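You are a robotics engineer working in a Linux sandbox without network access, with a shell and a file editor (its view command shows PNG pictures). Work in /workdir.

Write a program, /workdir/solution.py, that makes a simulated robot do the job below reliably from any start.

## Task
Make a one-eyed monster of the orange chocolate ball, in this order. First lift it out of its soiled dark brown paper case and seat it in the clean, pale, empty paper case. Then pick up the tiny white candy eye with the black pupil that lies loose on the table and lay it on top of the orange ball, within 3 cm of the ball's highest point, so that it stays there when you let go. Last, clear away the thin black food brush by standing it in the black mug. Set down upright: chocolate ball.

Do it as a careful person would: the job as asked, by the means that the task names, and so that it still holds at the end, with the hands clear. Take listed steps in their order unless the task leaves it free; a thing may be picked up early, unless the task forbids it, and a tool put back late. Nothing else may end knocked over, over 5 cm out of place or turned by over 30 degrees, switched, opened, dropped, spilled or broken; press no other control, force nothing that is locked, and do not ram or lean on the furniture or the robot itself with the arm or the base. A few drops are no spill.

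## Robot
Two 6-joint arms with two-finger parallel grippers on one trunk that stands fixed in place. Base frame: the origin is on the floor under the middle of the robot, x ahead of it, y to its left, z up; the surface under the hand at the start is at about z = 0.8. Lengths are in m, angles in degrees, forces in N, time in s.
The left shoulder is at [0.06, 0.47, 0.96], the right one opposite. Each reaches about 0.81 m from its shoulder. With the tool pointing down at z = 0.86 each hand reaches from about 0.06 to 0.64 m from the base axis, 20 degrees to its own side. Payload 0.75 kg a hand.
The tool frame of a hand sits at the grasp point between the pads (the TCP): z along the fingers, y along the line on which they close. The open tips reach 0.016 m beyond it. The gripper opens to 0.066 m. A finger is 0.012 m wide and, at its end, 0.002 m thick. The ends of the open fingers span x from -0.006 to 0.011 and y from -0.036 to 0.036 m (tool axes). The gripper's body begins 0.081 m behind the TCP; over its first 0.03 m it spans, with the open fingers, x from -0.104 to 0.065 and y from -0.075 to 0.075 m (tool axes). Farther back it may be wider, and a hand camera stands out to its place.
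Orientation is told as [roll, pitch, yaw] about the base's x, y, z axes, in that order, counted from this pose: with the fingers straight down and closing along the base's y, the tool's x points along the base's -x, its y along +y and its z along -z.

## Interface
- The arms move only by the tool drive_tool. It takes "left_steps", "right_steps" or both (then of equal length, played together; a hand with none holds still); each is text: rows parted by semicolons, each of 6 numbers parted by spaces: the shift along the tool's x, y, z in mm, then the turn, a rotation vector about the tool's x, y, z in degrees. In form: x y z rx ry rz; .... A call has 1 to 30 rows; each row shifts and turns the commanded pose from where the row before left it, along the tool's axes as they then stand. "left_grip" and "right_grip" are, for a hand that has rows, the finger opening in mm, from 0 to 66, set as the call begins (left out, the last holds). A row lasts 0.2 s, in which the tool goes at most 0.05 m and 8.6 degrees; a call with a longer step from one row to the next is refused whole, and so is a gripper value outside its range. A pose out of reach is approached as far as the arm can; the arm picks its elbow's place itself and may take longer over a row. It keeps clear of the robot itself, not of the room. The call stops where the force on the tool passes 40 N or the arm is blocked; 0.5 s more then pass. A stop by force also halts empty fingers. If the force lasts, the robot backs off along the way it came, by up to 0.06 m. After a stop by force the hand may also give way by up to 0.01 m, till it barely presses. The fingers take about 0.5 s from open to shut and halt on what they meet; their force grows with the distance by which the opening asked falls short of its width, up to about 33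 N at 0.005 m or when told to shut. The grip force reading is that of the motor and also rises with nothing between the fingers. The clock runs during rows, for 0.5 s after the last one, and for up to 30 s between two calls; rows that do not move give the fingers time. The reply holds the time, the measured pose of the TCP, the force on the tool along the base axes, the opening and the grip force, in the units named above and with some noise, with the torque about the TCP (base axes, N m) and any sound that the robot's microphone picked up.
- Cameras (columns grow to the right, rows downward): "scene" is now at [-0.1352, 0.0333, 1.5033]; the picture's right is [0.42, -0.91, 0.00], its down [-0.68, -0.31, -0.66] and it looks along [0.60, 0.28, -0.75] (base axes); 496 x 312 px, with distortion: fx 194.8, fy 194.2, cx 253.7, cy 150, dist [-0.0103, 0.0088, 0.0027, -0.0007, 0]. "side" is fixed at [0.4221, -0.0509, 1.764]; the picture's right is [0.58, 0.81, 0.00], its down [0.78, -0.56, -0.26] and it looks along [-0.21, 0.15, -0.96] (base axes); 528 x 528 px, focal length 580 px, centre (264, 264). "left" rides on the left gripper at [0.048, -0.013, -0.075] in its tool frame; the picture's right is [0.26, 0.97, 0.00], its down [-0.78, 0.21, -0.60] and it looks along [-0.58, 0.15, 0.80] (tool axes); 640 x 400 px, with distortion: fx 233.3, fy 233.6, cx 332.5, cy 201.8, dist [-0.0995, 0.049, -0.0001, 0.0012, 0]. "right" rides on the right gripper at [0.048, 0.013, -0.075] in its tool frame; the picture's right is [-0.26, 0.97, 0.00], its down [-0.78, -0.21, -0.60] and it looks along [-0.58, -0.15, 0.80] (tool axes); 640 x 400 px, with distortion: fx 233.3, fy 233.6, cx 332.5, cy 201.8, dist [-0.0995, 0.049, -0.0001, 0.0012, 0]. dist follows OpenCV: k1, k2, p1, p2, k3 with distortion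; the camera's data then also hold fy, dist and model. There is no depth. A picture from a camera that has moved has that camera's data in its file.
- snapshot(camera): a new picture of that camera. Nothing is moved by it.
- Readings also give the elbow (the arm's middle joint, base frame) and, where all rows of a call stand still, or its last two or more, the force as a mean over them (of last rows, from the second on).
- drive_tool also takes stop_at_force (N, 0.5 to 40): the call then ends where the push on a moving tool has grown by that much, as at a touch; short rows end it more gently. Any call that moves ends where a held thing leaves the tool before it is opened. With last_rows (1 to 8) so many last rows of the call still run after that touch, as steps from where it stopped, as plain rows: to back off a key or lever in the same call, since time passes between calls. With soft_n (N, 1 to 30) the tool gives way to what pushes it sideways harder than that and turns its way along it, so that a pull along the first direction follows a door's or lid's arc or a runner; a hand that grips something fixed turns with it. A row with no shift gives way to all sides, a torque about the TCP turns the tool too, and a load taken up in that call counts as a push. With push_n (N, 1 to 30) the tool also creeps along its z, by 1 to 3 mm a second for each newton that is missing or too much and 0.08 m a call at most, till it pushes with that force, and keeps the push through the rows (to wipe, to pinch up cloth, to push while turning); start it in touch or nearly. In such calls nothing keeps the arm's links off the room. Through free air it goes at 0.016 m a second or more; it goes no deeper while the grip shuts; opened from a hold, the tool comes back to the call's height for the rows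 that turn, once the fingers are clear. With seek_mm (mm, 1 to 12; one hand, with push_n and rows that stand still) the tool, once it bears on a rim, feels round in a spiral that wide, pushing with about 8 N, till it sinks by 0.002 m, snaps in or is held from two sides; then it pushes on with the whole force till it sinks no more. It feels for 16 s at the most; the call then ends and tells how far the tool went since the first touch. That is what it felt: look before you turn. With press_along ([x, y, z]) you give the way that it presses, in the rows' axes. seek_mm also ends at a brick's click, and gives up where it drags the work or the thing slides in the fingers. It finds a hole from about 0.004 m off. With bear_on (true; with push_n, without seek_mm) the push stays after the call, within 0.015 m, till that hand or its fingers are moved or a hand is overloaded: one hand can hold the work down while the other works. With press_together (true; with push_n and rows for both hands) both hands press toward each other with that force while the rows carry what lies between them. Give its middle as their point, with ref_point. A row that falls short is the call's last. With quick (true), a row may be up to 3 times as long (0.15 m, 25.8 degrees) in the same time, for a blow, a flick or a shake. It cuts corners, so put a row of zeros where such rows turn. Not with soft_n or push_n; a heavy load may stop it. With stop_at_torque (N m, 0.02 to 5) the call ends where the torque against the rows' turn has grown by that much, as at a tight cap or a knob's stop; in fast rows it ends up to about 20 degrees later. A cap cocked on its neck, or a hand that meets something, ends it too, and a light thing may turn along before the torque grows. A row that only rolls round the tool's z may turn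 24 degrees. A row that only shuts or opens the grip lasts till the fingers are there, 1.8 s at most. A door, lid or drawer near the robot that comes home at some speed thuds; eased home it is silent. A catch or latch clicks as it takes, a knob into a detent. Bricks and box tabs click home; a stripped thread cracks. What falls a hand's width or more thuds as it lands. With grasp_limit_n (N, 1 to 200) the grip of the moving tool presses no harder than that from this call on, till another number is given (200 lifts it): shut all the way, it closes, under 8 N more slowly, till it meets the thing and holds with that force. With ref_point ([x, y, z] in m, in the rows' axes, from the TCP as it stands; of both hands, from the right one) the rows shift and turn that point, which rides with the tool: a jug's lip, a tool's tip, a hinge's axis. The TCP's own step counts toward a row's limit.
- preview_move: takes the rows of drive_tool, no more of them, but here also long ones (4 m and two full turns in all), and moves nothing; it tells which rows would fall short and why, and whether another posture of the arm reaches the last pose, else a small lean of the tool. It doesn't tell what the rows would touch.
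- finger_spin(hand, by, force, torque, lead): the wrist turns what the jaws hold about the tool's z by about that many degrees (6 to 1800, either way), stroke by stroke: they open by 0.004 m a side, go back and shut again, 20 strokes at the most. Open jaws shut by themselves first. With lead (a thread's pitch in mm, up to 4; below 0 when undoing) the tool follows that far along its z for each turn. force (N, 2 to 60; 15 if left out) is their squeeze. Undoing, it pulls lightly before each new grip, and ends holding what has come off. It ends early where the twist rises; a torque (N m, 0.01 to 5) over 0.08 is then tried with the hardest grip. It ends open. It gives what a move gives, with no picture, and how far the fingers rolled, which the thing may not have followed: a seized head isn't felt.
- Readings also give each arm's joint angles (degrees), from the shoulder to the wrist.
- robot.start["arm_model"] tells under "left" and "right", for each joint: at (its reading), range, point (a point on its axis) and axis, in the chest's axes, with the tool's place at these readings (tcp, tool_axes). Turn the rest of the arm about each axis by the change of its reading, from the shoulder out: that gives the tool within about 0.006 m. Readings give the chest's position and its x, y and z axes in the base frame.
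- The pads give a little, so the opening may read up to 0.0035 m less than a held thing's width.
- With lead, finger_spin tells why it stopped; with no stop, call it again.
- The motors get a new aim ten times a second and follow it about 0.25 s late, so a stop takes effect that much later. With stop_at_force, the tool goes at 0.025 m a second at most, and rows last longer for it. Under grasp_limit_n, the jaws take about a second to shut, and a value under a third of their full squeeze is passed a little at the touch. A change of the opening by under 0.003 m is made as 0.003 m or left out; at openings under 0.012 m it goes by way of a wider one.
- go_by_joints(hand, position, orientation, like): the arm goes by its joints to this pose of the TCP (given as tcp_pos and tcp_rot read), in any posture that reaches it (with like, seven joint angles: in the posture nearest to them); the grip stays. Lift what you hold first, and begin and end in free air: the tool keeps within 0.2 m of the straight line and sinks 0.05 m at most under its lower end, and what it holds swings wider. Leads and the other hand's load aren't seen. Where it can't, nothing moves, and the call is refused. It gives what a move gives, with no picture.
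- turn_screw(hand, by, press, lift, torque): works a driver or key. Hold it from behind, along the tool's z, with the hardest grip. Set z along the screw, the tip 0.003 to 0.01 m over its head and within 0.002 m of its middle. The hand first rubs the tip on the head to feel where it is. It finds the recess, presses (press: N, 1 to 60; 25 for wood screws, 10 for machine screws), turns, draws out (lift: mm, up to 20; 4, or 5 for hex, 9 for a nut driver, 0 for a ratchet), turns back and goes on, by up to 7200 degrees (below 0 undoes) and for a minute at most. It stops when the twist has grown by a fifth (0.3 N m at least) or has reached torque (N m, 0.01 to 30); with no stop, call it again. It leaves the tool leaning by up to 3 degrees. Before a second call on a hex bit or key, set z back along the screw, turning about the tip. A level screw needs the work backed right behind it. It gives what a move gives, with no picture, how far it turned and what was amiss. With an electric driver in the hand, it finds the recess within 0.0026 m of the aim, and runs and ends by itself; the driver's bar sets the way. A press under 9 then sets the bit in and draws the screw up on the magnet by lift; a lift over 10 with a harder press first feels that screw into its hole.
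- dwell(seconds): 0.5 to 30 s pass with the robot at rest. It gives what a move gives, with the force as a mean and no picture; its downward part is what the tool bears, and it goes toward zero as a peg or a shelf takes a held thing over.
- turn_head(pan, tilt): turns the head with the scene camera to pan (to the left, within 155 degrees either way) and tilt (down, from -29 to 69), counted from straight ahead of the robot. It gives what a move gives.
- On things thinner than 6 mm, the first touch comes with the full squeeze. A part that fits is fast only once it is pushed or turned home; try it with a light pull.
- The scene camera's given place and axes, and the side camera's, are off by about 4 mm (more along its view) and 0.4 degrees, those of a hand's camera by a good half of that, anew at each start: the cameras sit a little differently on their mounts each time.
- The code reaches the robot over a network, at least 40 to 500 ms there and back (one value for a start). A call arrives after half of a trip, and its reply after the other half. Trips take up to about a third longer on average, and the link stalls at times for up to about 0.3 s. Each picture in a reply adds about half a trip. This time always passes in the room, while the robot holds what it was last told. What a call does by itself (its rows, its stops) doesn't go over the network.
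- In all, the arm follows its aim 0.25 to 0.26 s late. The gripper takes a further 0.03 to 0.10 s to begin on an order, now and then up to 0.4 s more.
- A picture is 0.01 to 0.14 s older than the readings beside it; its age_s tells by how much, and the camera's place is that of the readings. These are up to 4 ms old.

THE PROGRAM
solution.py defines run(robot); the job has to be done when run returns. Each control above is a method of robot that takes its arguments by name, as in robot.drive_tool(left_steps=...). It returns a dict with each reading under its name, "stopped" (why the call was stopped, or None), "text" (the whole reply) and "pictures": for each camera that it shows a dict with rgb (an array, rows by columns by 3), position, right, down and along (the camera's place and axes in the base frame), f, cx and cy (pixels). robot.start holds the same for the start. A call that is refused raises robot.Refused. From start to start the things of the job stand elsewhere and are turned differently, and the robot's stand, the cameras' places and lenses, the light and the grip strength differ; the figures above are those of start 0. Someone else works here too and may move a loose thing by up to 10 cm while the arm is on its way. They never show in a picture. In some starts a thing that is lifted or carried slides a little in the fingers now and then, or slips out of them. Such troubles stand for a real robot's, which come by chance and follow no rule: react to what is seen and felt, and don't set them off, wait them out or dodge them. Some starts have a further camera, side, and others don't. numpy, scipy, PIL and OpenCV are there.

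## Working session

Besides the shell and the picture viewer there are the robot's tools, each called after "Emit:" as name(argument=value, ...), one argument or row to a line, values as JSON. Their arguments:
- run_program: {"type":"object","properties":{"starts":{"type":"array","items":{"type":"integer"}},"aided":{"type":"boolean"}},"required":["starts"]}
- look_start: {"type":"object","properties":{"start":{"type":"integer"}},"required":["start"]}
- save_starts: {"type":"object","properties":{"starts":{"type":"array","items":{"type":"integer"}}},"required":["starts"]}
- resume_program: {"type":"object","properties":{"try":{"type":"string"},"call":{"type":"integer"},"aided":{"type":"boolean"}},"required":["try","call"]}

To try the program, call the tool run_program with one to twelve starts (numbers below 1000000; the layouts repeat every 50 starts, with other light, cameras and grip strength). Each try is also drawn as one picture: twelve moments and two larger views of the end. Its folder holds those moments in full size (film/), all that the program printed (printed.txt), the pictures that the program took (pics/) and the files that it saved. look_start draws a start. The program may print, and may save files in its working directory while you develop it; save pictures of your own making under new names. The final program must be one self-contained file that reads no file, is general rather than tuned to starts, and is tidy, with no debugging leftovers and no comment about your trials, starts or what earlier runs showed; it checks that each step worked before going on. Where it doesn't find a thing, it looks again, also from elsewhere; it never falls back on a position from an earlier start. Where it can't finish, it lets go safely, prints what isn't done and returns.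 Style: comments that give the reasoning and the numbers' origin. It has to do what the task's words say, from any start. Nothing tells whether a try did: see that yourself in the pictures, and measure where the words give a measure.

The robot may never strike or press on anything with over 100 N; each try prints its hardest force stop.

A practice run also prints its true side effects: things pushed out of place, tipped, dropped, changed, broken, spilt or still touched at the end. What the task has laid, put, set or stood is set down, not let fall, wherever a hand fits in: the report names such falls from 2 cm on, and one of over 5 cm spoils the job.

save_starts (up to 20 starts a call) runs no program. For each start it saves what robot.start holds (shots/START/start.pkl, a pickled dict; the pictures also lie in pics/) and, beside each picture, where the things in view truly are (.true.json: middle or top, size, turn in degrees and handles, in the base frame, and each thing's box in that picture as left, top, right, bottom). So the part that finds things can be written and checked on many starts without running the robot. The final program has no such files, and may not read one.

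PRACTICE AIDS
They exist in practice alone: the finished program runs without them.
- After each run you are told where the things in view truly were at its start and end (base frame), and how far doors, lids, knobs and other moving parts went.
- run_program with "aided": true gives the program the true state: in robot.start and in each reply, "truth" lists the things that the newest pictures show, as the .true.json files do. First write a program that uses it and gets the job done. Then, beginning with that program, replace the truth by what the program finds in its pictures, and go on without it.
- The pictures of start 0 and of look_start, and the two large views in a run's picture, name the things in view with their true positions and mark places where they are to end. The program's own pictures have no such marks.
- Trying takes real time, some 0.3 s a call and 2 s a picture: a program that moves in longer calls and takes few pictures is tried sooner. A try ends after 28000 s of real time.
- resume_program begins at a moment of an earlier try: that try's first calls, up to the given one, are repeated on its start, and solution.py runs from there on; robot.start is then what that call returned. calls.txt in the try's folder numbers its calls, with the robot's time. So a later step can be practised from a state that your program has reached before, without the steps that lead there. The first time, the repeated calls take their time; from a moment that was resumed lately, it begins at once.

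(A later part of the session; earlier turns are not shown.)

View /workdir/pics/a.png

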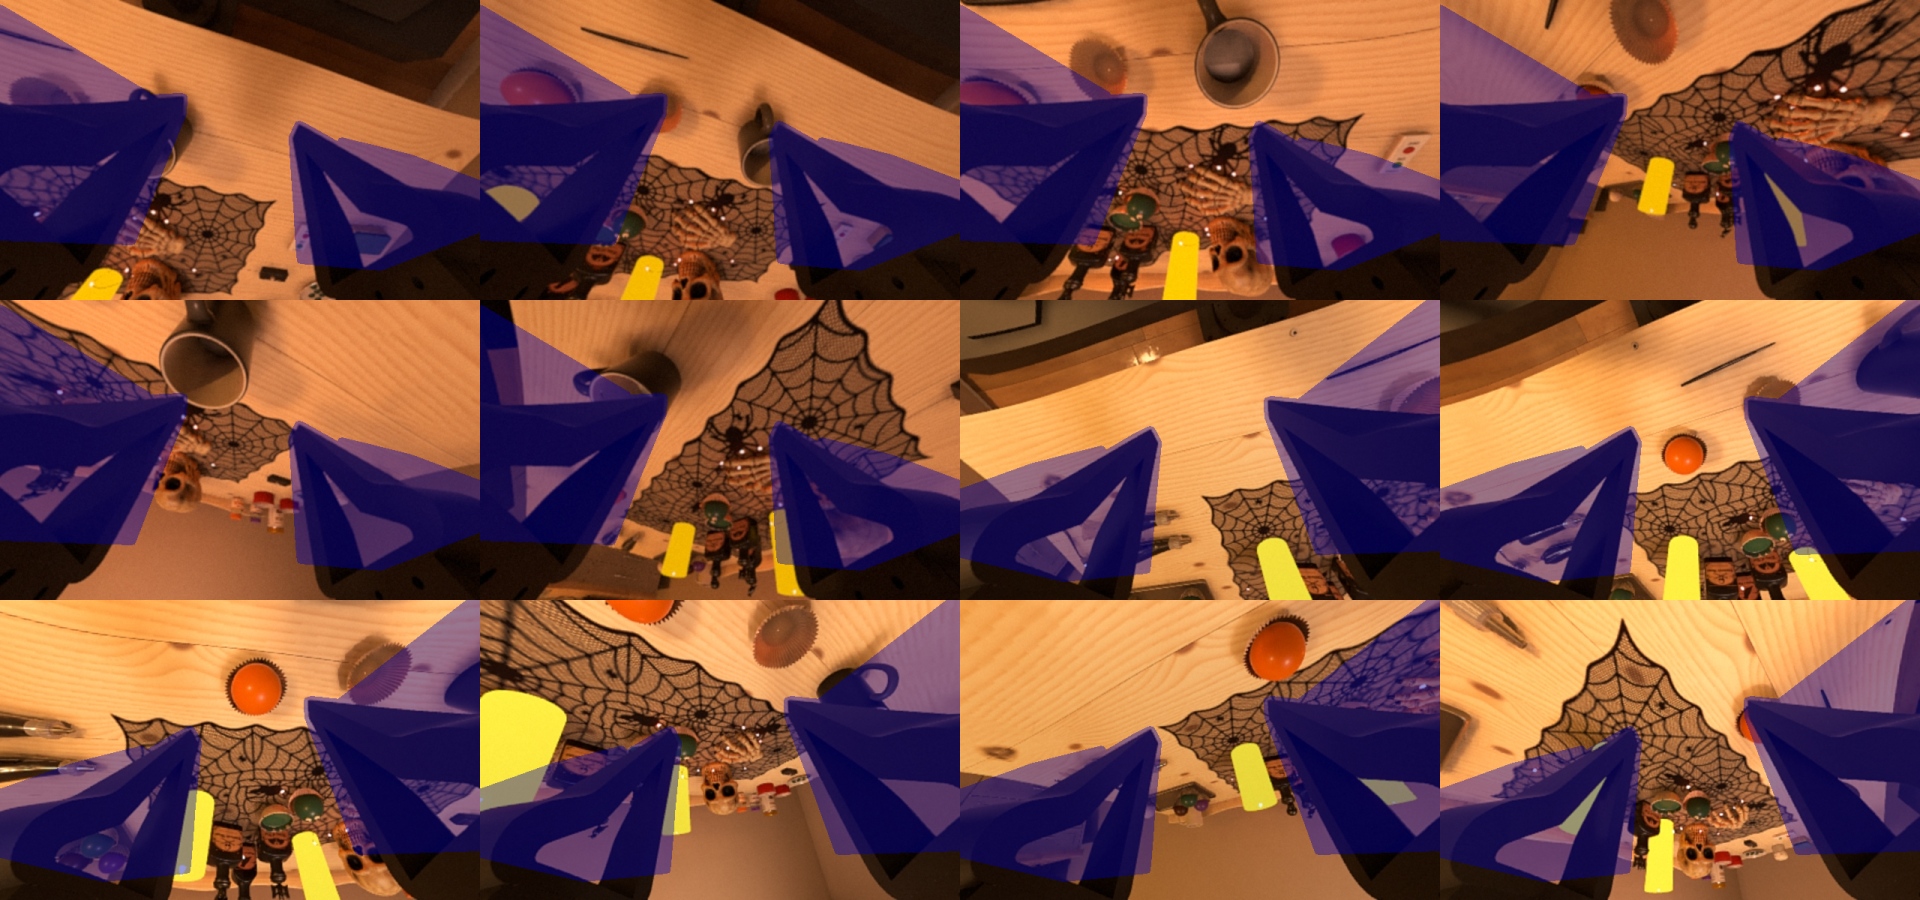

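View /workdir/pics/b.png

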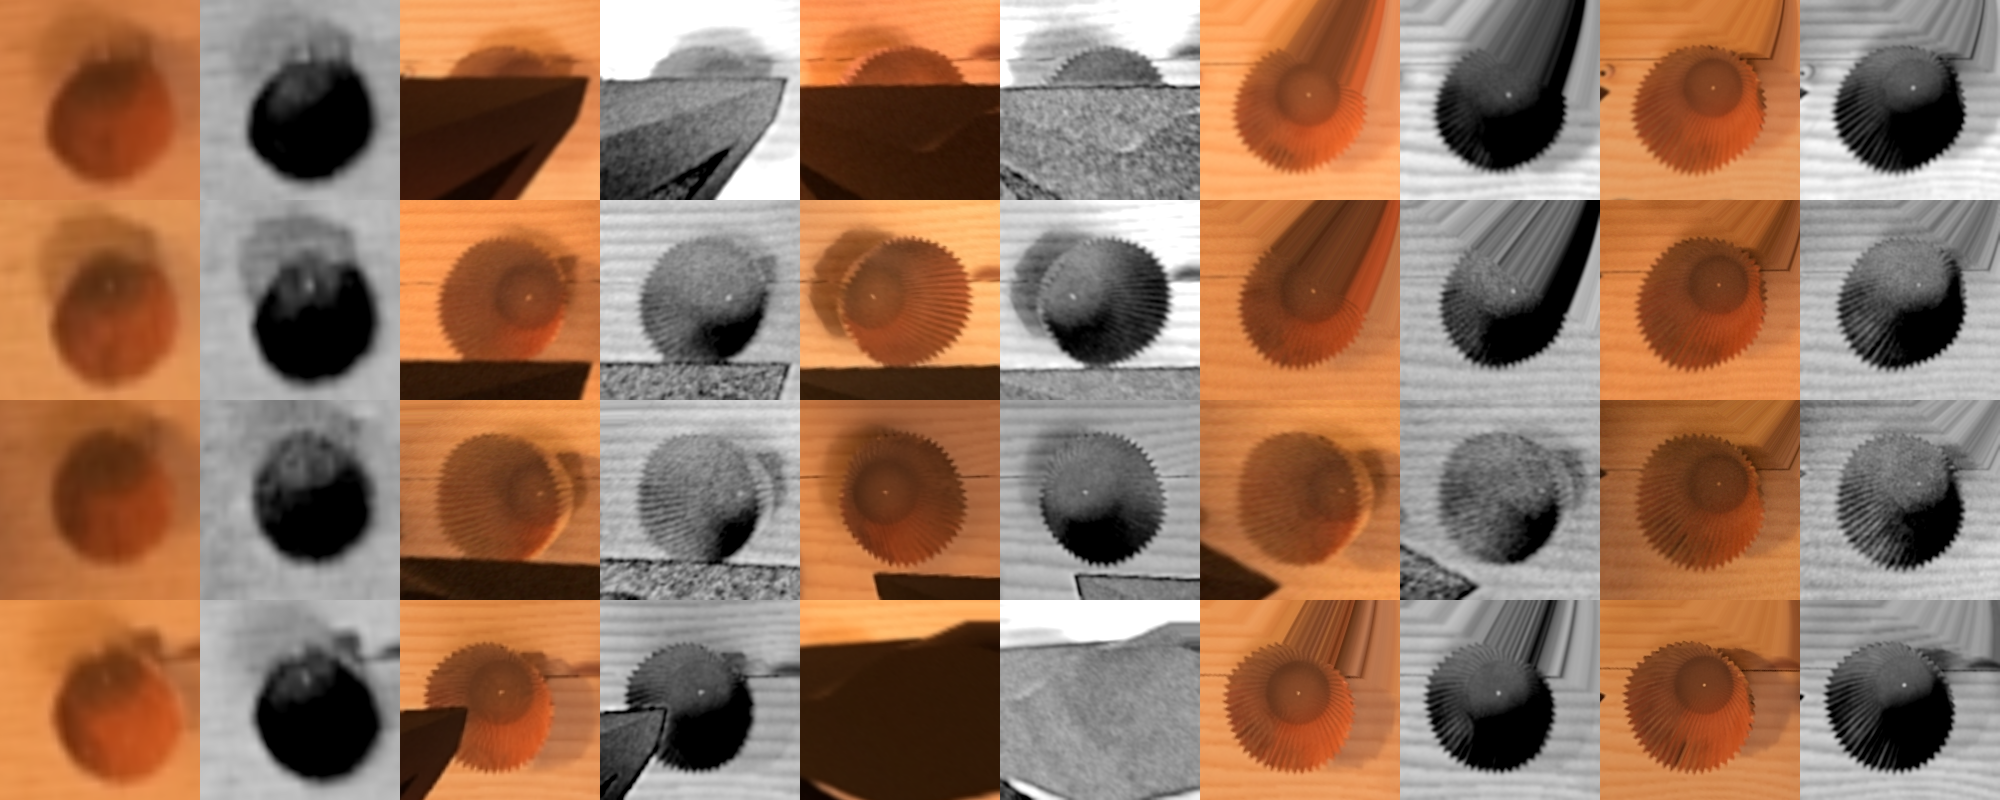

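```bash
cd /workdir && ls -la . src runs && cat src/a_head.py src/b_const.py src/c_view.py
```

```text
.:
total 3172
drwxr-xr-x  7 agent agent    4096 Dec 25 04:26 .
drwxr-xr-x 22 root  root     4096 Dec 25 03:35 ..
-rw-r--r--  1 agent agent     279 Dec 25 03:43 common.py
-rw-r--r--  1 agent agent    1848 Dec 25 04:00 fing.py
-rw-r--r--  1 agent agent    3458 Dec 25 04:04 fing2.py
-rw-r--r--  1 agent agent    7293 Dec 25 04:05 fingfit.pkl
-rw-r--r--  1 agent agent   25974 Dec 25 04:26 lib.py
-rw-r--r--  1 agent agent 2777728 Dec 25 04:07 map.npy
-rw-r--r--  1 agent agent     652 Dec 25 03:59 mont.py
-rw-r--r--  1 agent agent    1597 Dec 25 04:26 offl.py
drwxr-xr-x  2 agent agent    4096 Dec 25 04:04 pics
-rw-r--r--  1 agent agent     709 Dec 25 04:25 plot.py
-rw-r--r--  1 agent agent  323237 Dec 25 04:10 poses.pkl
drwxr-xr-x 13 agent agent    4096 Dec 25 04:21 runs
drwxr-xr-x 42 agent agent    4096 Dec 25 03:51 shots
-rw-r--r--  1 agent agent   27377 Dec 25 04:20 solution.py
drwxr-xr-x  2 agent agent    4096 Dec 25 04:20 src
drwxr-xr-x  3 agent agent    4096 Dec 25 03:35 start0
-rw-r--r--  1 agent agent     369 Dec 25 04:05 t1.py
-rw-r--r--  1 agent agent     783 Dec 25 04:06 t2.py
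-rw-r--r--  1 agent agent    1154 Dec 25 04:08 t3.py
-rw-r--r--  1 agent agent     791 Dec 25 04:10 t4.py
-rw-r--r--  1 agent agent    2916 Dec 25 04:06 tmap.py
-rw-r--r--  1 agent agent    2748 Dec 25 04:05 vis0.py

runs:
total 52
drwxr-xr-x 13 agent agent 4096 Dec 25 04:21 .
drwxr-xr-x  7 agent agent 4096 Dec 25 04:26 ..
drwxr-xr-x  4 agent agent 4096 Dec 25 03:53 003_start0
drwxr-xr-x  4 agent agent 4096 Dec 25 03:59 004_start0
drwxr-xr-x  4 agent agent 4096 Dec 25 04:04 005_start1
drwxr-xr-x  4 agent agent 4096 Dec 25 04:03 005_start26
drwxr-xr-x  4 agent agent 4096 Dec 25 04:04 005_start3
drwxr-xr-x  4 agent agent 4096 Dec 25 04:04 005_start8
drwxr-xr-x  4 agent agent 4096 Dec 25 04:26 006_start1
drwxr-xr-x  4 agent agent 4096 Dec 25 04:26 006_start26
drwxr-xr-x  4 agent agent 4096 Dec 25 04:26 006_start3
drwxr-xr-x  4 agent agent 4096 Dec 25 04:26 006_start8
drwxr-xr-x  4 agent agent 4096 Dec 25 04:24 007_start3

src:
total 64
drwxr-xr-x 2 agent agent  4096 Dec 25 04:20 .
drwxr-xr-x 7 agent agent  4096 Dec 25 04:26 ..
-rw-r--r-- 1 agent agent   671 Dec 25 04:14 a_head.py
-rw-r--r-- 1 agent agent  2209 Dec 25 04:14 b_const.py
-rw-r--r-- 1 agent agent  3975 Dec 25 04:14 c_view.py
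-rw-r--r-- 1 agent agent 11812 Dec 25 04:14 d_arm.py
-rw-r--r-- 1 agent agent  7307 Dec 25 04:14 e_cal.py
-rw-r--r-- 1 agent agent  1741 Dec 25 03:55 exp1.py
-rw-r--r-- 1 agent agent  1606 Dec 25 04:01 exp2.py
-rw-r--r-- 1 agent agent  2001 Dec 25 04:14 exp3.py
-rw-r--r-- 1 agent agent   640 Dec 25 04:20 exp4.py
-rw-r--r-- 1 agent agent  2951 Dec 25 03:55 kin0.py
-rw-r--r-- 1 agent agent   763 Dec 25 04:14 z_dev.py
"""One-eyed chocolate monster: ball into the clean case, eye onto the ball, brush into the mug.

The arms' readings are off by several degrees and their joints stick, while the ball leaves
1 mm of play on either side of the open fingers. So the program first calibrates itself (each
hand camera against its fingertips, the joints against the table's pattern), then measures every
thing from close by just before it acts, and checks each step in a new picture.

Units are m, s, N and radians, unless a name or a comment says otherwise.
"""
import itertools

import cv2
import numpy as np
from scipy.ndimage import map_coordinates
from scipy.optimize import least_squares

# ---------------------------------------------------------------- sizes

TABLE = 0.8                     # height of the table top
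UP = np.array([0.0, 0.0, 1.0])
BALL_R = 0.032
BALL_Z = TABLE + 0.033          # its middle, when it rests on a case's paper floor
CASE_R = 0.0385                 # middle of the pleated rim
CASE_Z = TABLE + 0.029
EYE_H = 0.004
EYE_R = 0.0053
PUPIL_R = 0.0025
BRUSH_L = 0.153
BRUSH_Z = TABLE + 0.003         # its axis, when it lies on the table
MUG_R = 0.039
MUG_Z = TABLE + 0.095
MUG_FLOOR = TABLE + 0.007

# The part of the table in which the hands can work: x from, x to, y from, y to.
ZONE = (0.16, 0.62, -0.36, 0.50)

# The gripper in tool axes. The fingers are wedges that end in an edge 9.7 mm long and 2.2 mm
# thick. All poses below are those of TIP, the point midway between the two edges.
TIP = np.array([0.0035, 0.0, 0.0165])
TIP_HALF = 0.0049
TIP_THICK = 0.0022
FLARE_NEAR, FLARE_FAR = 0.208, 0.354    # slopes of a wedge's sides, toward and away from the camera
FLARE_OUT, FLARE_IN = 0.406, 0.095      # slopes of its back and of its pad
FULL_OPEN = 66                          # mm


class Trouble(Exception):
    """A step did not go as planned; it can be begun anew from a fresh look."""


# ---------------------------------------------------------------- geometry

def unit(v):
    return v / np.linalg.norm(v, axis=-1, keepdims=True)


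def rot(vector):
    return cv2.Rodrigues(np.asarray(vector, float))[0]


def rotvec(matrix):
    return cv2.Rodrigues(np.ascontiguousarray(matrix))[0].ravel()


def angle_about(axis, a, b):
    """The turn about a unit axis that brings a into the half plane of b."""
    return np.arctan2(axis @ np.cross(a, b), a @ b - (a @ axis) * (b @ axis))


def heading(angle):
    return np.stack([np.cos(angle), np.sin(angle), np.zeros_like(angle)], -1)


def attitude(yaw, lean):
    """Tool axes with the jaws level and the fingers leaning from straight down toward yaw."""
    return rot(UP * yaw) @ rot([0.0, -lean, 0.0]) @ np.diag([-1.0, 1.0, -1.0])


def at_height(point, z):
    return np.array([point[0], point[1], z])


def apart(a, b):
    """Distance in plan."""
    return float(np.hypot(a[0] - b[0], a[1] - b[1]))


# ---------------------------------------------------------------- pictures

class View:
    """A picture with the pose and the lens of its camera."""

    def __init__(self, picture):
        self.rgb = picture["rgb"].astype(np.float32)
        self.place = np.array(picture["position"], float)
        self.axes = np.column_stack([picture["right"], picture["down"], picture["along"]])
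        self.f = picture["f"]
        self.lens = np.array([[self.f, 0, picture["cx"]],
                              [0, picture.get("fy", self.f), picture["cy"]], [0, 0, 1]])
        self.dist = np.array(picture.get("dist", np.zeros(5)), float)
        self.free = np.ones(self.rgb.shape[:2], np.uint8)   # 0 where the own fingers hide the room
        self.grey = self.rgb[..., 0] + self.rgb[..., 1] + 10    # the warm light has little blue

    def pixels(self, points):
        """Where points appear; those behind the camera or far off its axis go off the picture."""
        local = (np.asarray(points) - self.place) @ self.axes
        depth = np.maximum(local[..., 2], 1e-6)
        x, y = np.clip(local[..., 0] / depth, -4, 4), np.clip(local[..., 1] / depth, -4, 4)
        k1, k2, p1, p2, k3 = self.dist
        rr = x * x + y * y
        gain = np.where(rr < 4, 1 + rr * (k1 + rr * (k2 + rr * k3)), 9.0)
        u = x * gain + 2 * p1 * x * y + p2 * (rr + 2 * x * x)
        v = y * gain + p1 * (rr + 2 * y * y) + 2 * p2 * x * y
        return np.stack([self.lens[0, 0] * u + self.lens[0, 2],
                         self.lens[1, 1] * v + self.lens[1, 2]], -1)

    def rays(self, pixels):
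        flat = cv2.undistortPointsIter(np.asarray(pixels, float).reshape(-1, 1, 2), self.lens,
                                       self.dist, None, None, (cv2.TERM_CRITERIA_COUNT, 20, 0))
        return unit(np.column_stack([flat[:, 0], np.ones(len(flat))]) @ self.axes.T)

    def on_level(self, pixels, z):
        rays = self.rays(pixels)
        return self.place + rays * (z - self.place[2]) / np.minimum(rays[:, 2:], -1e-3)

    def sample(self, image, points):
        return sample(image, self.pixels(points))

    def shows(self, points):
        pixels = self.pixels(points)
        return map_coordinates(self.free, [pixels[..., 1], pixels[..., 0]], order=0, cval=0) > 0

    def plan(self, image, grid):
        """The image as seen from straight above on a grid of points, and where it is valid."""
        pixels = self.pixels(grid).astype(np.float32)
        return (cv2.remap(image, pixels, None, cv2.INTER_LINEAR, borderMode=cv2.BORDER_REPLICATE),
                cv2.remap(self.free, pixels, None, cv2.INTER_NEAREST) > 0)


def sample(image, pixels):
    if image.ndim == 3:
        return np.stack([sample(image[..., c], pixels) for c in range(3)], -1)
    return map_coordinates(image, [pixels[..., 1], pixels[..., 0]], order=1, mode="nearest")


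def level_grid(zone, z, step):
    x, y = np.meshgrid(np.arange(zone[0], zone[1], step), np.arange(zone[2], zone[3], step),
                       indexing="ij")
    return np.stack([x, y, np.full_like(x, z)], -1)


def blur(image, sigma, valid=None):
    """Gaussian mean, over the valid pixels alone if these are given."""
    if valid is None:
        return cv2.GaussianBlur(image.astype(np.float32), (0, 0), sigma)
    return blur(image * valid, sigma) / (blur(valid, sigma) + 1e-6)


def disc(radius):
    size = 2 * int(round(radius)) + 1
    return cv2.getStructuringElement(cv2.MORPH_ELLIPSE, (size, size))


def half_way(profiles, starts, span):
    """For each row, the fractional index at which a step from starts to starts + span is half done."""
    part = np.take_along_axis(profiles, (starts[:, None] + np.arange(span + 1))[..., None], 1)
    step = part[:, -2:].mean(1) - part[:, :2].mean(1)
    done = np.einsum("nkc,nc->nk", part - part[:, :2].mean(1, keepdims=True), step)
    done = np.clip(done / ((step ** 2).sum(1, keepdims=True) + 1e-6), 0, 1)
    return starts + span + 0.5 - done.sum(1)
```

```bash
cd /workdir && cat src/d_arm.py src/e_cal.py src/z_dev.py src/exp3.py
```

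```text
# ---------------------------------------------------------------- one arm

JOINTS = [0, 1, 3, 4, 5, 6]     # the third of the seven readings is a joint that this arm lacks


class Chain:
    """The arm's kinematics, from the robot's own model. Its last three axes meet in the wrist."""

    def __init__(self, model, chest):
        self.limits = np.radians(model["range"])[JOINTS]
        self.points = np.array(model["point"])[JOINTS] + chest
        self.axes = unit(np.array(model["axis"])[JOINTS])
        self.tool = rot(rotvec(np.transpose(model["tool_axes"])))
        self.tcp = np.array(model["tcp"]) + chest
        # Restate the model for all joints at zero.
        self.tcp, self.tool, self.points, self.axes = self.walk(-np.radians(model["at"])[JOINTS])
        self.shoulder = self.points[1]
        self.upper = self.points[2] - self.shoulder
        self.fore = self.points[4] - self.points[2]
        self.wrist = self.tool.T @ (self.points[4] - self.tcp)
        self.straight = angle_about(self.axes[2], self.fore, self.upper)

    def walk(self, q):
        turn, shift, points, axes = np.eye(3), np.zeros(3), [], []
        for point, axis, angle in zip(self.points, self.axes, q):
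            points.append(turn @ point + shift)
            axes.append(turn @ axis)
            turn = turn @ rot(axis * angle)
            shift = points[-1] - turn @ point
        return turn @ self.tcp + shift, turn @ self.tool, np.array(points), np.array(axes)

    def pose(self, q):
        return self.walk(q)[:2]

    def jacobian(self, q):
        tcp, _, points, axes = self.walk(q)
        return np.vstack([np.cross(axes, tcp - points).T, axes.T])

    def solve(self, tcp, tool):
        """Joint angles with the elbow up and the wrist bent down, or None out of reach."""
        a = self.axes
        reach = tcp + tool @ self.wrist - self.shoulder
        upper, fore = np.linalg.norm(self.upper), np.linalg.norm(self.fore)
        bend = (reach @ reach - upper ** 2 - fore ** 2) / (2 * upper * fore)
        if abs(bend) > 1:
            return None
        q = np.zeros(6)
        q[0] = angle_about(a[0], np.cross(a[1], UP), reach)
        q[2] = self.straight + np.arccos(bend)
        q[1] = angle_about(a[1], self.upper + rot(a[2] * q[2]) @ self.fore,
                           rot(-a[0] * q[0]) @ reach)
        rest = (rot(a[0] * q[0]) @ rot(a[1] * q[1]) @ rot(a[2] * q[2])).T @ tool @ self.tool.T
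        q[4] = np.arccos(np.clip(a[3] @ rest @ a[5] * np.sign(a[3] @ a[5]), -1, 1))
        q[3] = angle_about(a[3], rot(a[4] * q[4]) @ a[5], rest @ a[5])
        q[5] = angle_about(a[5], a[4], (rot(a[3] * q[3]) @ rot(a[4] * q[4])).T @ rest @ a[4])
        return q


class Arm:
    """One arm with its camera. Joint angles here are readings; poses are calibrated ones."""

    def __init__(self, robot, side):
        self.robot, self.side = robot, side
        self.sign = 1 if side == "left" else -1
        start = robot.start
        self.chain = Chain(start["arm_model"][side], np.array(start["chest position"]))
        self.offsets = np.zeros(6)      # true joint angles less their readings
        self.tip = TIP.copy()           # the fingertips' true place on the wrist
        # A joint starts to move when its aim lies this far below or above it. The shoulder's band
        # is wide and lopsided since it carries the arm. Every free move updates these guesses.
        self.band = np.radians([[-0.15, -1.8, -0.8, -0.25, -0.5, -0.45],
                                [0.15, 0.7, 0.3, 0.25, 0.5, 0.45]])
        self.take(start)
        self.aim = self.q.copy()
        view = View(start["pictures"][side])
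        tcp, tool = self.chain.pose(self.q)
        self.lens_place = tool.T @ (view.place - tcp) - TIP     # the camera, seen from the tips
        self.lens_axes = rot(rotvec(tool.T @ view.axes))

    def take(self, reply):
        """Note a reply's readings. The TCP is read finer than the joints, so it refines them."""
        q = np.radians(reply[self.side + "_joint angles"])[JOINTS]
        roll, pitch, yaw = np.radians(reply[self.side + "_tcp_rot"])
        tool = rot(UP * yaw) @ rot([0, pitch, 0]) @ rot([roll, 0, 0]) @ attitude(0, 0)
        tcp, rough = self.chain.pose(q)
        miss = np.r_[reply[self.side + "_tcp_pos"] - tcp, rotvec(tool @ rough.T)]
        # Weights are one over the readings' steps: 0.1 mm, 0.1 degrees.
        weight = np.repeat([1e4, 573.0], 3)
        rows = np.vstack([self.chain.jacobian(q) * weight[:, None], np.eye(6) * 573.0])
        self.q = q + np.linalg.lstsq(rows, np.r_[miss * weight, np.zeros(6)], rcond=None)[0]
        self.opening = reply[self.side + "_opening"]
        self.squeeze = reply[self.side + "_finger_force"]

    def pose(self, q=None):
        tcp, tool = self.chain.pose((self.q if q is None else q) + self.offsets)
        return tcp + tool @ self.tip, tool

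    def joints(self, tip, tool):
        """Readings at which the fingertips have this pose, or None if the arm can't take it well."""
        q = self.chain.solve(tip - tool @ self.tip, tool)
        if q is None:
            return None
        q = q - self.offsets
        return q if self.leeway(q) > 0 else None

    def leeway(self, q):
        """How far the joints are from their stops and from a stretched elbow or a straight wrist.

        4 degrees are kept in hand at the stops for the friction bands; near the two singular
        postures small steps of the tool would take large ones of the joints.
        """
        limits = self.chain.limits
        return min((q - limits[:, 0]).min() - np.radians(4), (limits[:, 1] - q).min() - np.radians(4),
                   q[2] - self.chain.straight - np.radians(14), q[4] - np.radians(12))

    def bearing(self, point):
        """The yaw at which the hand points away from its shoulder."""
        return np.arctan2(*(point - self.chain.shoulder)[1::-1])

    # ------------------------------------------------------------ motion

    def jump(self, q):
        """Go through free air by the joints. This also tells where the aim is after a stop."""
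        tcp, tool = self.chain.pose(q)
        turn = tool @ attitude(0, 0).T
        angles = [np.arctan2(turn[2, 1], turn[2, 2]), -np.arcsin(turn[2, 0]),
                  np.arctan2(turn[1, 0], turn[0, 0])]
        self.take(self.robot.go_by_joints(
            hand=self.side, position=tcp.tolist(), orientation=np.degrees(angles).tolist(),
            like=np.degrees(np.insert(q, 2, 0.0)).tolist()))
        self.aim = q.copy()

    def send(self, aims, **options):
        """Play joint aims as rows of drive_tool, which allows 30 rows of 50 mm and 8.6 degrees."""
        rows, aim = [], self.aim
        tcp, tool = self.chain.pose(aim)
        for goal in aims:
            end, end_tool = self.chain.pose(goal)
            parts = int(max(np.linalg.norm(end - tcp) / 0.045,
                            np.linalg.norm(rotvec(tool.T @ end_tool)) / np.radians(7.8))) + 1
            for q in np.linspace(aim, goal, parts + 1)[1:]:
                end, end_tool = self.chain.pose(q)
                row = np.r_[tool.T @ (end - tcp) * 1000, np.degrees(rotvec(tool.T @ end_tool))]
                rows.append((" ".join("%.4f" % value for value in row), q))
                tcp, tool = end, end_tool
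            aim = goal
        for first in range(0, len(rows), 30):
            part = rows[first:first + 30]
            reply = self.robot.drive_tool(
                **{self.side + "_steps": "; ".join(text for text, _ in part)}, **options)
            self.take(reply)
            self.aim = part[-1][1].copy()
            if reply["stopped"]:
                self.aim = self.q.copy()
                raise Trouble("the %s arm was stopped: %s" % (self.side, reply["stopped"]))

    def follow(self, path, free=True):
        """Go along joint waypoints, one a row, with each joint's aim led by its friction band.

        With free false the hand may touch something, so nothing is learnt about the bands.
        """
        began, last, lead, aims = self.q, self.q, self.aim - self.q, []
        way = np.zeros(6, int)
        for q in path:
            # Less than 0.03 degrees (0.3 mm at arm's length) isn't worth crossing a band for.
            moving = np.abs(q - last) > np.radians(0.03)
            way = np.where(moving, np.sign(q - last), way).astype(int)
            lead = np.where(way > 0, self.band[1], np.where(way < 0, self.band[0], lead))
            if not aims:
                aims.append(last + lead)    # take up the slack first, so that all start together
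            last = np.where(moving, q, last)
            aims.append(last + lead)
        self.send(aims + aims[-1:] * 2)     # two still rows let the joints come to rest
        if free:
            for joint in np.nonzero(way)[0]:
                edge = int(way[joint] > 0)
                lag = self.aim[joint] - self.q[joint]
                self.band[edge, joint] = np.clip(lag, -np.radians(3), np.radians(3))
            self.band.sort(axis=0)

    def line(self, tip, tool, step):
        """Joint waypoints for a straight move of the fingertips, step apart."""
        here, now = self.pose()
        turn = rotvec(tool @ now.T)
        count = int(max(np.linalg.norm(tip - here) / step, np.linalg.norm(turn) / np.radians(6))) + 1
        path = []
        for part in np.arange(1, count + 1) / count:
            turned = rot(turn * part) @ now
            q = self.chain.solve(here + (tip - here) * part - turned @ self.tip, turned)
            if q is None or self.leeway(q - self.offsets) < -np.radians(3.5):
                raise Trouble("the %s arm can't go straight there" % self.side)
            path.append(q - self.offsets)
        return path

    def slide(self, tip, tool=None, step=0.012, within=None, free=True):
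        """Move straight; with within, correct until the fingertips are that near."""
        tool = self.pose()[1] if tool is None else tool
        self.follow(self.line(tip, tool, step), free)
        for _ in range(5 if within else 0):
            if np.linalg.norm(self.pose()[0] - tip) < within:
                break
            self.follow(self.line(tip, tool, step), free)

    def grip(self, mm, newtons=200):
        """Set the opening. Under a force limit the jaws need a second to shut, hence six rows."""
        self.send([self.aim] * 6, **{self.side + "_grip": mm, "grasp_limit_n": newtons})

    # ------------------------------------------------------------ the hand camera

    def mount(self, view, q):
        tip, tool = self.pose(q)
        view.place, view.axes = tip + tool @ self.lens_place, tool @ self.lens_axes

    def look(self):
        view = View(self.robot.snapshot(camera=self.side)["pictures"][self.side])
        view.arm, view.q, view.opening = self, self.q.copy(), self.opening
        self.mount(view, self.q)
        self.mask_fingers(view)
        return view

    def mask_fingers(self, view):
        """Blank out the fingers: each is a wedge of 40 mm and a bulky root behind it."""
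        tip, tool = self.pose(view.q)
        view.free[:] = 1
        for side in (-1, 1):
            for depths, bulge in (((0.0, 0.04), 0.0), ((0.04, 0.062), 0.007)):
                corners = [[x, side * (view.opening / 2 + y), -d] for d in depths
                           for x in (TIP_HALF + FLARE_NEAR * d + bulge, -TIP_HALF - FLARE_FAR * d)
                           for y in (0.0, TIP_THICK + FLARE_OUT * d + 2 * bulge)]
                edges = np.linspace(np.array(corners)[:, None], np.array(corners)[None], 5)
                pixels = np.clip(view.pixels(tip + edges.reshape(-1, 3) @ tool.T), -2000, 2000)
                cv2.fillConvexPoly(view.free, cv2.convexHull(pixels.astype(np.int32)), 0)
        view.free = cv2.erode(view.free, disc(4))


# ---------------------------------------------------------------- calibration

def finger_outline(opening):
    """Points on the three edges that outline each fingertip, their directions and a point inside."""
    points, along, inside = [], [], []
    for side in (-1, 1):
        near = np.array([TIP_HALF, side * (opening / 2 + 0.00015), 0.0])
        far = near * [-1, 1, 1]
        edges = ((near, far - near, np.linspace(0.3, 0.7, 4)),
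                 (far, 0.03 * np.array([-FLARE_FAR, side * FLARE_IN, -1]), np.linspace(0.15, 0.9, 10)),
                 (near + [0, side * TIP_THICK, 0], 0.02 * np.array([FLARE_NEAR, side * FLARE_OUT, -1]),
                  np.linspace(0.2, 0.9, 10)))
        for first, direction, parts in edges:
            points += [first + direction * part for part in parts]
            along += [direction * 0.01] * len(parts)
            inside += [[0.002, side * (opening / 2 + 0.0015), -0.01]] * len(parts)
    return np.array(points), np.array(along), np.array(inside)


def calibrate_mount(arm, views):
    """Fit the camera's place on the hand to the outline of the black fingers in its pictures."""
    place, axes = arm.lens_place, arm.lens_axes
    spread = np.repeat([0.002, np.radians(0.2)], 3)     # the mount's stated error

    def seen(view, points, x):
        view.place, view.axes = place + x[:3] * spread[:3], rot(x[3:] * spread[3:]) @ axes
        return view.pixels(points)

    x = np.zeros(6)
    for reach in (18, 9, 5, 3):     # px; 18 covers three times the stated error
        found = []
        for view in views:
            points, along, inside = finger_outline(view.opening)
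            pixels = seen(view, points, x)
            across = unit((seen(view, points + along, x) - pixels) @ [[0, 1], [-1, 0]])
            across *= np.sign(((pixels - seen(view, inside, x)) * across).sum(1))[:, None]
            steps = np.arange(-reach - 3, reach + 3.1, 0.25)
            profiles = sample(view.rgb[..., 0], pixels[:, None] + across[:, None] * steps[:, None])
            # The edge is a rise out of black within 5 px; only bright backgrounds count.
            rise = (profiles[:, 20:] - profiles[:, :-20]) * (profiles[:, :-20] < 75)
            edge = steps[0] + 0.25 * half_way(profiles[..., None], rise.argmax(1), 20)
            good = rise.max(1) > 80
            found.append((view, points[good], (pixels + across * edge[:, None])[good], across[good]))

        def misses(x):
            return np.concatenate([0.3 * x] + [((seen(view, points, x) - pixels) * across).sum(1)
                                               for view, points, pixels, across in found])

        x = least_squares(misses, x, loss="soft_l1", f_scale=0.3).x
    fitting = np.sum(np.abs(misses(x)[6:]) < 0.7)
    if fitting < 40:
        raise Trouble("the %s fingertips don't show clearly in their camera" % arm.side)
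    arm.lens_place, arm.lens_axes = place + x[:3] * spread[:3], rot(x[3:] * spread[3:]) @ axes
    for view in views:
        arm.mount(view, view.q)
        arm.mask_fingers(view)


def table_matches(views, step, reach):
    """Spots of the table's pattern that two views share: (view, its ray, other view, its ray).

    The views are compared as seen from above, where they differ by little more than a shift
    of up to reach. Rays are in the cameras' own axes.
    """
    grid = level_grid((0.2, 0.76, -0.5, 0.6), TABLE, step)
    half, reach = 12, int(reach / step)
    plans = []
    for view in views:
        plan, valid = view.plan(np.log(view.grey), grid)
        ray = grid - view.place
        valid &= np.hypot(ray[..., 0], ray[..., 1]) < -1.7 * ray[..., 2]    # steeper than 30 degrees
        pattern = (blur(plan, 1.0, valid) - blur(plan, 5.0, valid)) * valid     # without the shadows
        plans.append((pattern, cv2.erode(valid.astype(np.uint8), np.ones((2 * half + 1,) * 2),
                                         borderValue=0)))
    matches = []
    for i, (pattern, valid) in enumerate(plans):
        corners = cv2.goodFeaturesToTrack(pattern, 120, 0.002, half, mask=valid, blockSize=9)
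        for j, (other, other_valid) in enumerate(plans[:i] if corners is not None else []):
            other = np.pad(other, reach)
            pairs = []
            for c, r in corners[:, 0].astype(int):
                if not other_valid[r, c]:
                    continue
                fit = cv2.matchTemplate(other[r - half:r + half + 2 * reach + 1,
                                              c - half:c + half + 2 * reach + 1],
                                        pattern[r - half:r + half + 1, c - half:c + half + 1],
                                        cv2.TM_CCOEFF_NORMED)
                _, best, _, (u, v) = cv2.minMaxLoc(fit)
                if best < 0.75 or not (0 < u < 2 * reach and 0 < v < 2 * reach):
                    continue
                # A parabola through the peak gives the fraction of a cell.
                shift = [k - reach + (a - b) / (2 * (a + b - 2 * best) - 1e-9) for k, a, b in
                         ((v, fit[v - 1, u], fit[v + 1, u]), (u, fit[v, u - 1], fit[v, u + 1]))]
                pairs.append([grid[r, c], grid[r, c] + np.r_[shift, 0] * step])
            matches += [(i, (a - views[i].place) @ views[i].axes, j,
                         (b - views[j].place) @ views[j].axes) for a, b in pairs]
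    return [np.array(column) for column in zip(*matches)]


def calibrate_joints(arms, views):
    """Find the joints' offsets at which all views agree on where the table's pattern lies.

    Returns the median disagreement that is left.
    """
    # What to expect: the wrists carry most of the stated 2 to 6 degrees, the tips some millimetres.
    spread = np.r_[np.radians([1, 1, 1, 3, 3, 3]), [0.002] * 3]

    def adopt(x):
        for arm, values in zip(arms, x.reshape(-1, 9) * spread):
            arm.offsets, arm.tip = values[:6], TIP + values[6:]
        for view in views:
            view.arm.mount(view, view.q)

    def spots(index, rays):
        places = np.array([view.place for view in views])[index]
        rays = np.einsum("nij,nj->ni", np.array([view.axes for view in views])[index], rays)
        return places[:, :2] + rays[:, :2] * (TABLE - places[:, 2:]) / rays[:, 2:]

    x = np.concatenate([np.r_[arm.offsets, arm.tip - TIP] / spread for arm in arms])
    # Six degrees at 0.4 m shift the pattern by 40 mm. Things that stand up from the table give
    # false matches, which the tightening loss leaves out.
    for step, reach, scales in ((0.002, 0.05, (8, 3, 1.5)), (0.002, 0.016, (2, 1)),
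                                (0.001, 0.005, (0.5,))):
        matches = table_matches(views, step, reach)
        if not matches or len(matches[0]) < 60:
            raise Trouble("the hand cameras share too little of the table's pattern")

        def misses(x):
            adopt(x)
            return 1000 * (spots(*matches[:2]) - spots(*matches[2:]))

        for scale in scales:
            for _ in range(3):
                weight = 1 / np.sqrt(scale ** 2 + (misses(x) ** 2).sum(1, keepdims=True))
                weight *= weight * scale
                x = least_squares(lambda x: np.r_[x, (misses(x) * weight).ravel()], x, max_nfev=4).x
        left = np.median(np.linalg.norm(misses(x), axis=1)) / 1000
    return left




_run = run
def run(robot):
    import pickle, traceback
    log = []
    class W:
        start = robot.start
        Refused = robot.Refused
        def __getattr__(s, name):
            def call(**kw):
                try:
                    r = getattr(robot, name)(**kw)
                except robot.Refused as e:
                    log.append((name, kw, e.args)); raise
                log.append((name, kw, r)); return r
            return call
    import sys, io
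    out = open('out.txt', 'w'); so = sys.stdout; sys.stdout = out
    try:
        _run(W())
    finally:
        sys.stdout = so; out.close()
        pickle.dump((robot.start, log), open('log.pkl', 'wb'))
        print(''.join(l for l in open('out.txt') if not l.startswith('#'))[-600:])
SURVEY = [(0.30, 0.30, 1.00, 0, -12), (0.33, 0.10, 1.00, 5, -8), (0.41, 0.16, 0.98, -20, 0),
          (0.42, 0.08, 0.97, -50, 25), (0.36, 0.22, 0.96, 10, 25), (0.46, 0.30, 0.97, -65, 5)]
def run(robot):
    np.set_printoptions(precision=2,suppress=True,linewidth=200)
    arms=[Arm(robot,'left'),Arm(robot,'right')]
    park=lambda a:a.joints(np.array([0.30,a.sign*0.50,1.05]),attitude(0,0))
    for a in arms: a.jump(park(a))
    robot.turn_head(pan=5,tilt=52); robot.snapshot(camera='scene')
    views=[]
    def go(a,q):
        n=int(np.abs(q-a.q).max()/np.radians(5))+1
        a.follow(list(np.linspace(a.q,q,n+1)[1:]))
        print('#',a.side,np.degrees(q-a.q),np.degrees(a.aim-a.q))
    for a in arms:
        own=[]
        for x,y,z,yaw,lean in SURVEY:
            q=a.joints(np.array([x,a.sign*y+0.05,z]),attitude(np.radians(yaw*a.sign),np.radians(lean)))
            if q is None: print('no',a.side,x,y); continue
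            go(a,q); own.append(a.look())
        go(a,park(a))
        calibrate_mount(a,own); views+=own
        print(a.side,a.lens_place*1000)
    print(calibrate_joints(arms,views))
    for a in arms: print(np.degrees(a.offsets),(a.tip-TIP)*1000)
    T={t['name']:np.array(t['centre']) for t in robot.start['truth']}
    for a,name,lean in [(arms[1],'chocolate bomb',30),(arms[0],'paper case',20),(arms[0],'candy eye',15)]:
        if name not in T: continue
        c=T[name]; R=attitude(a.bearing(c),np.radians(lean))
        go(a,a.joints(at_height(c,0.96),R)); a.look()
        for d in [(0,0,.90),(0,0,.875),(0.002,0,.875),(0,0.002,.875),(-.002,-.001,.873),(0,0,.88)]:
            tip=at_height(c,0)+d
            for k in range(4):
                a.slide(tip,R); e=(a.pose()[0]-tip)*1000
                print('#',name,d,k,e,np.degrees(a.aim-a.q))
                if np.linalg.norm(e)<0.5: break
            if d[0]==0: a.look()
        a.take(robot.dwell(seconds=3)); print('# dwell',(a.pose()[0]-tip)*1000)
        a.slide(at_height(c,0.97),R); go(a,park(a))
```

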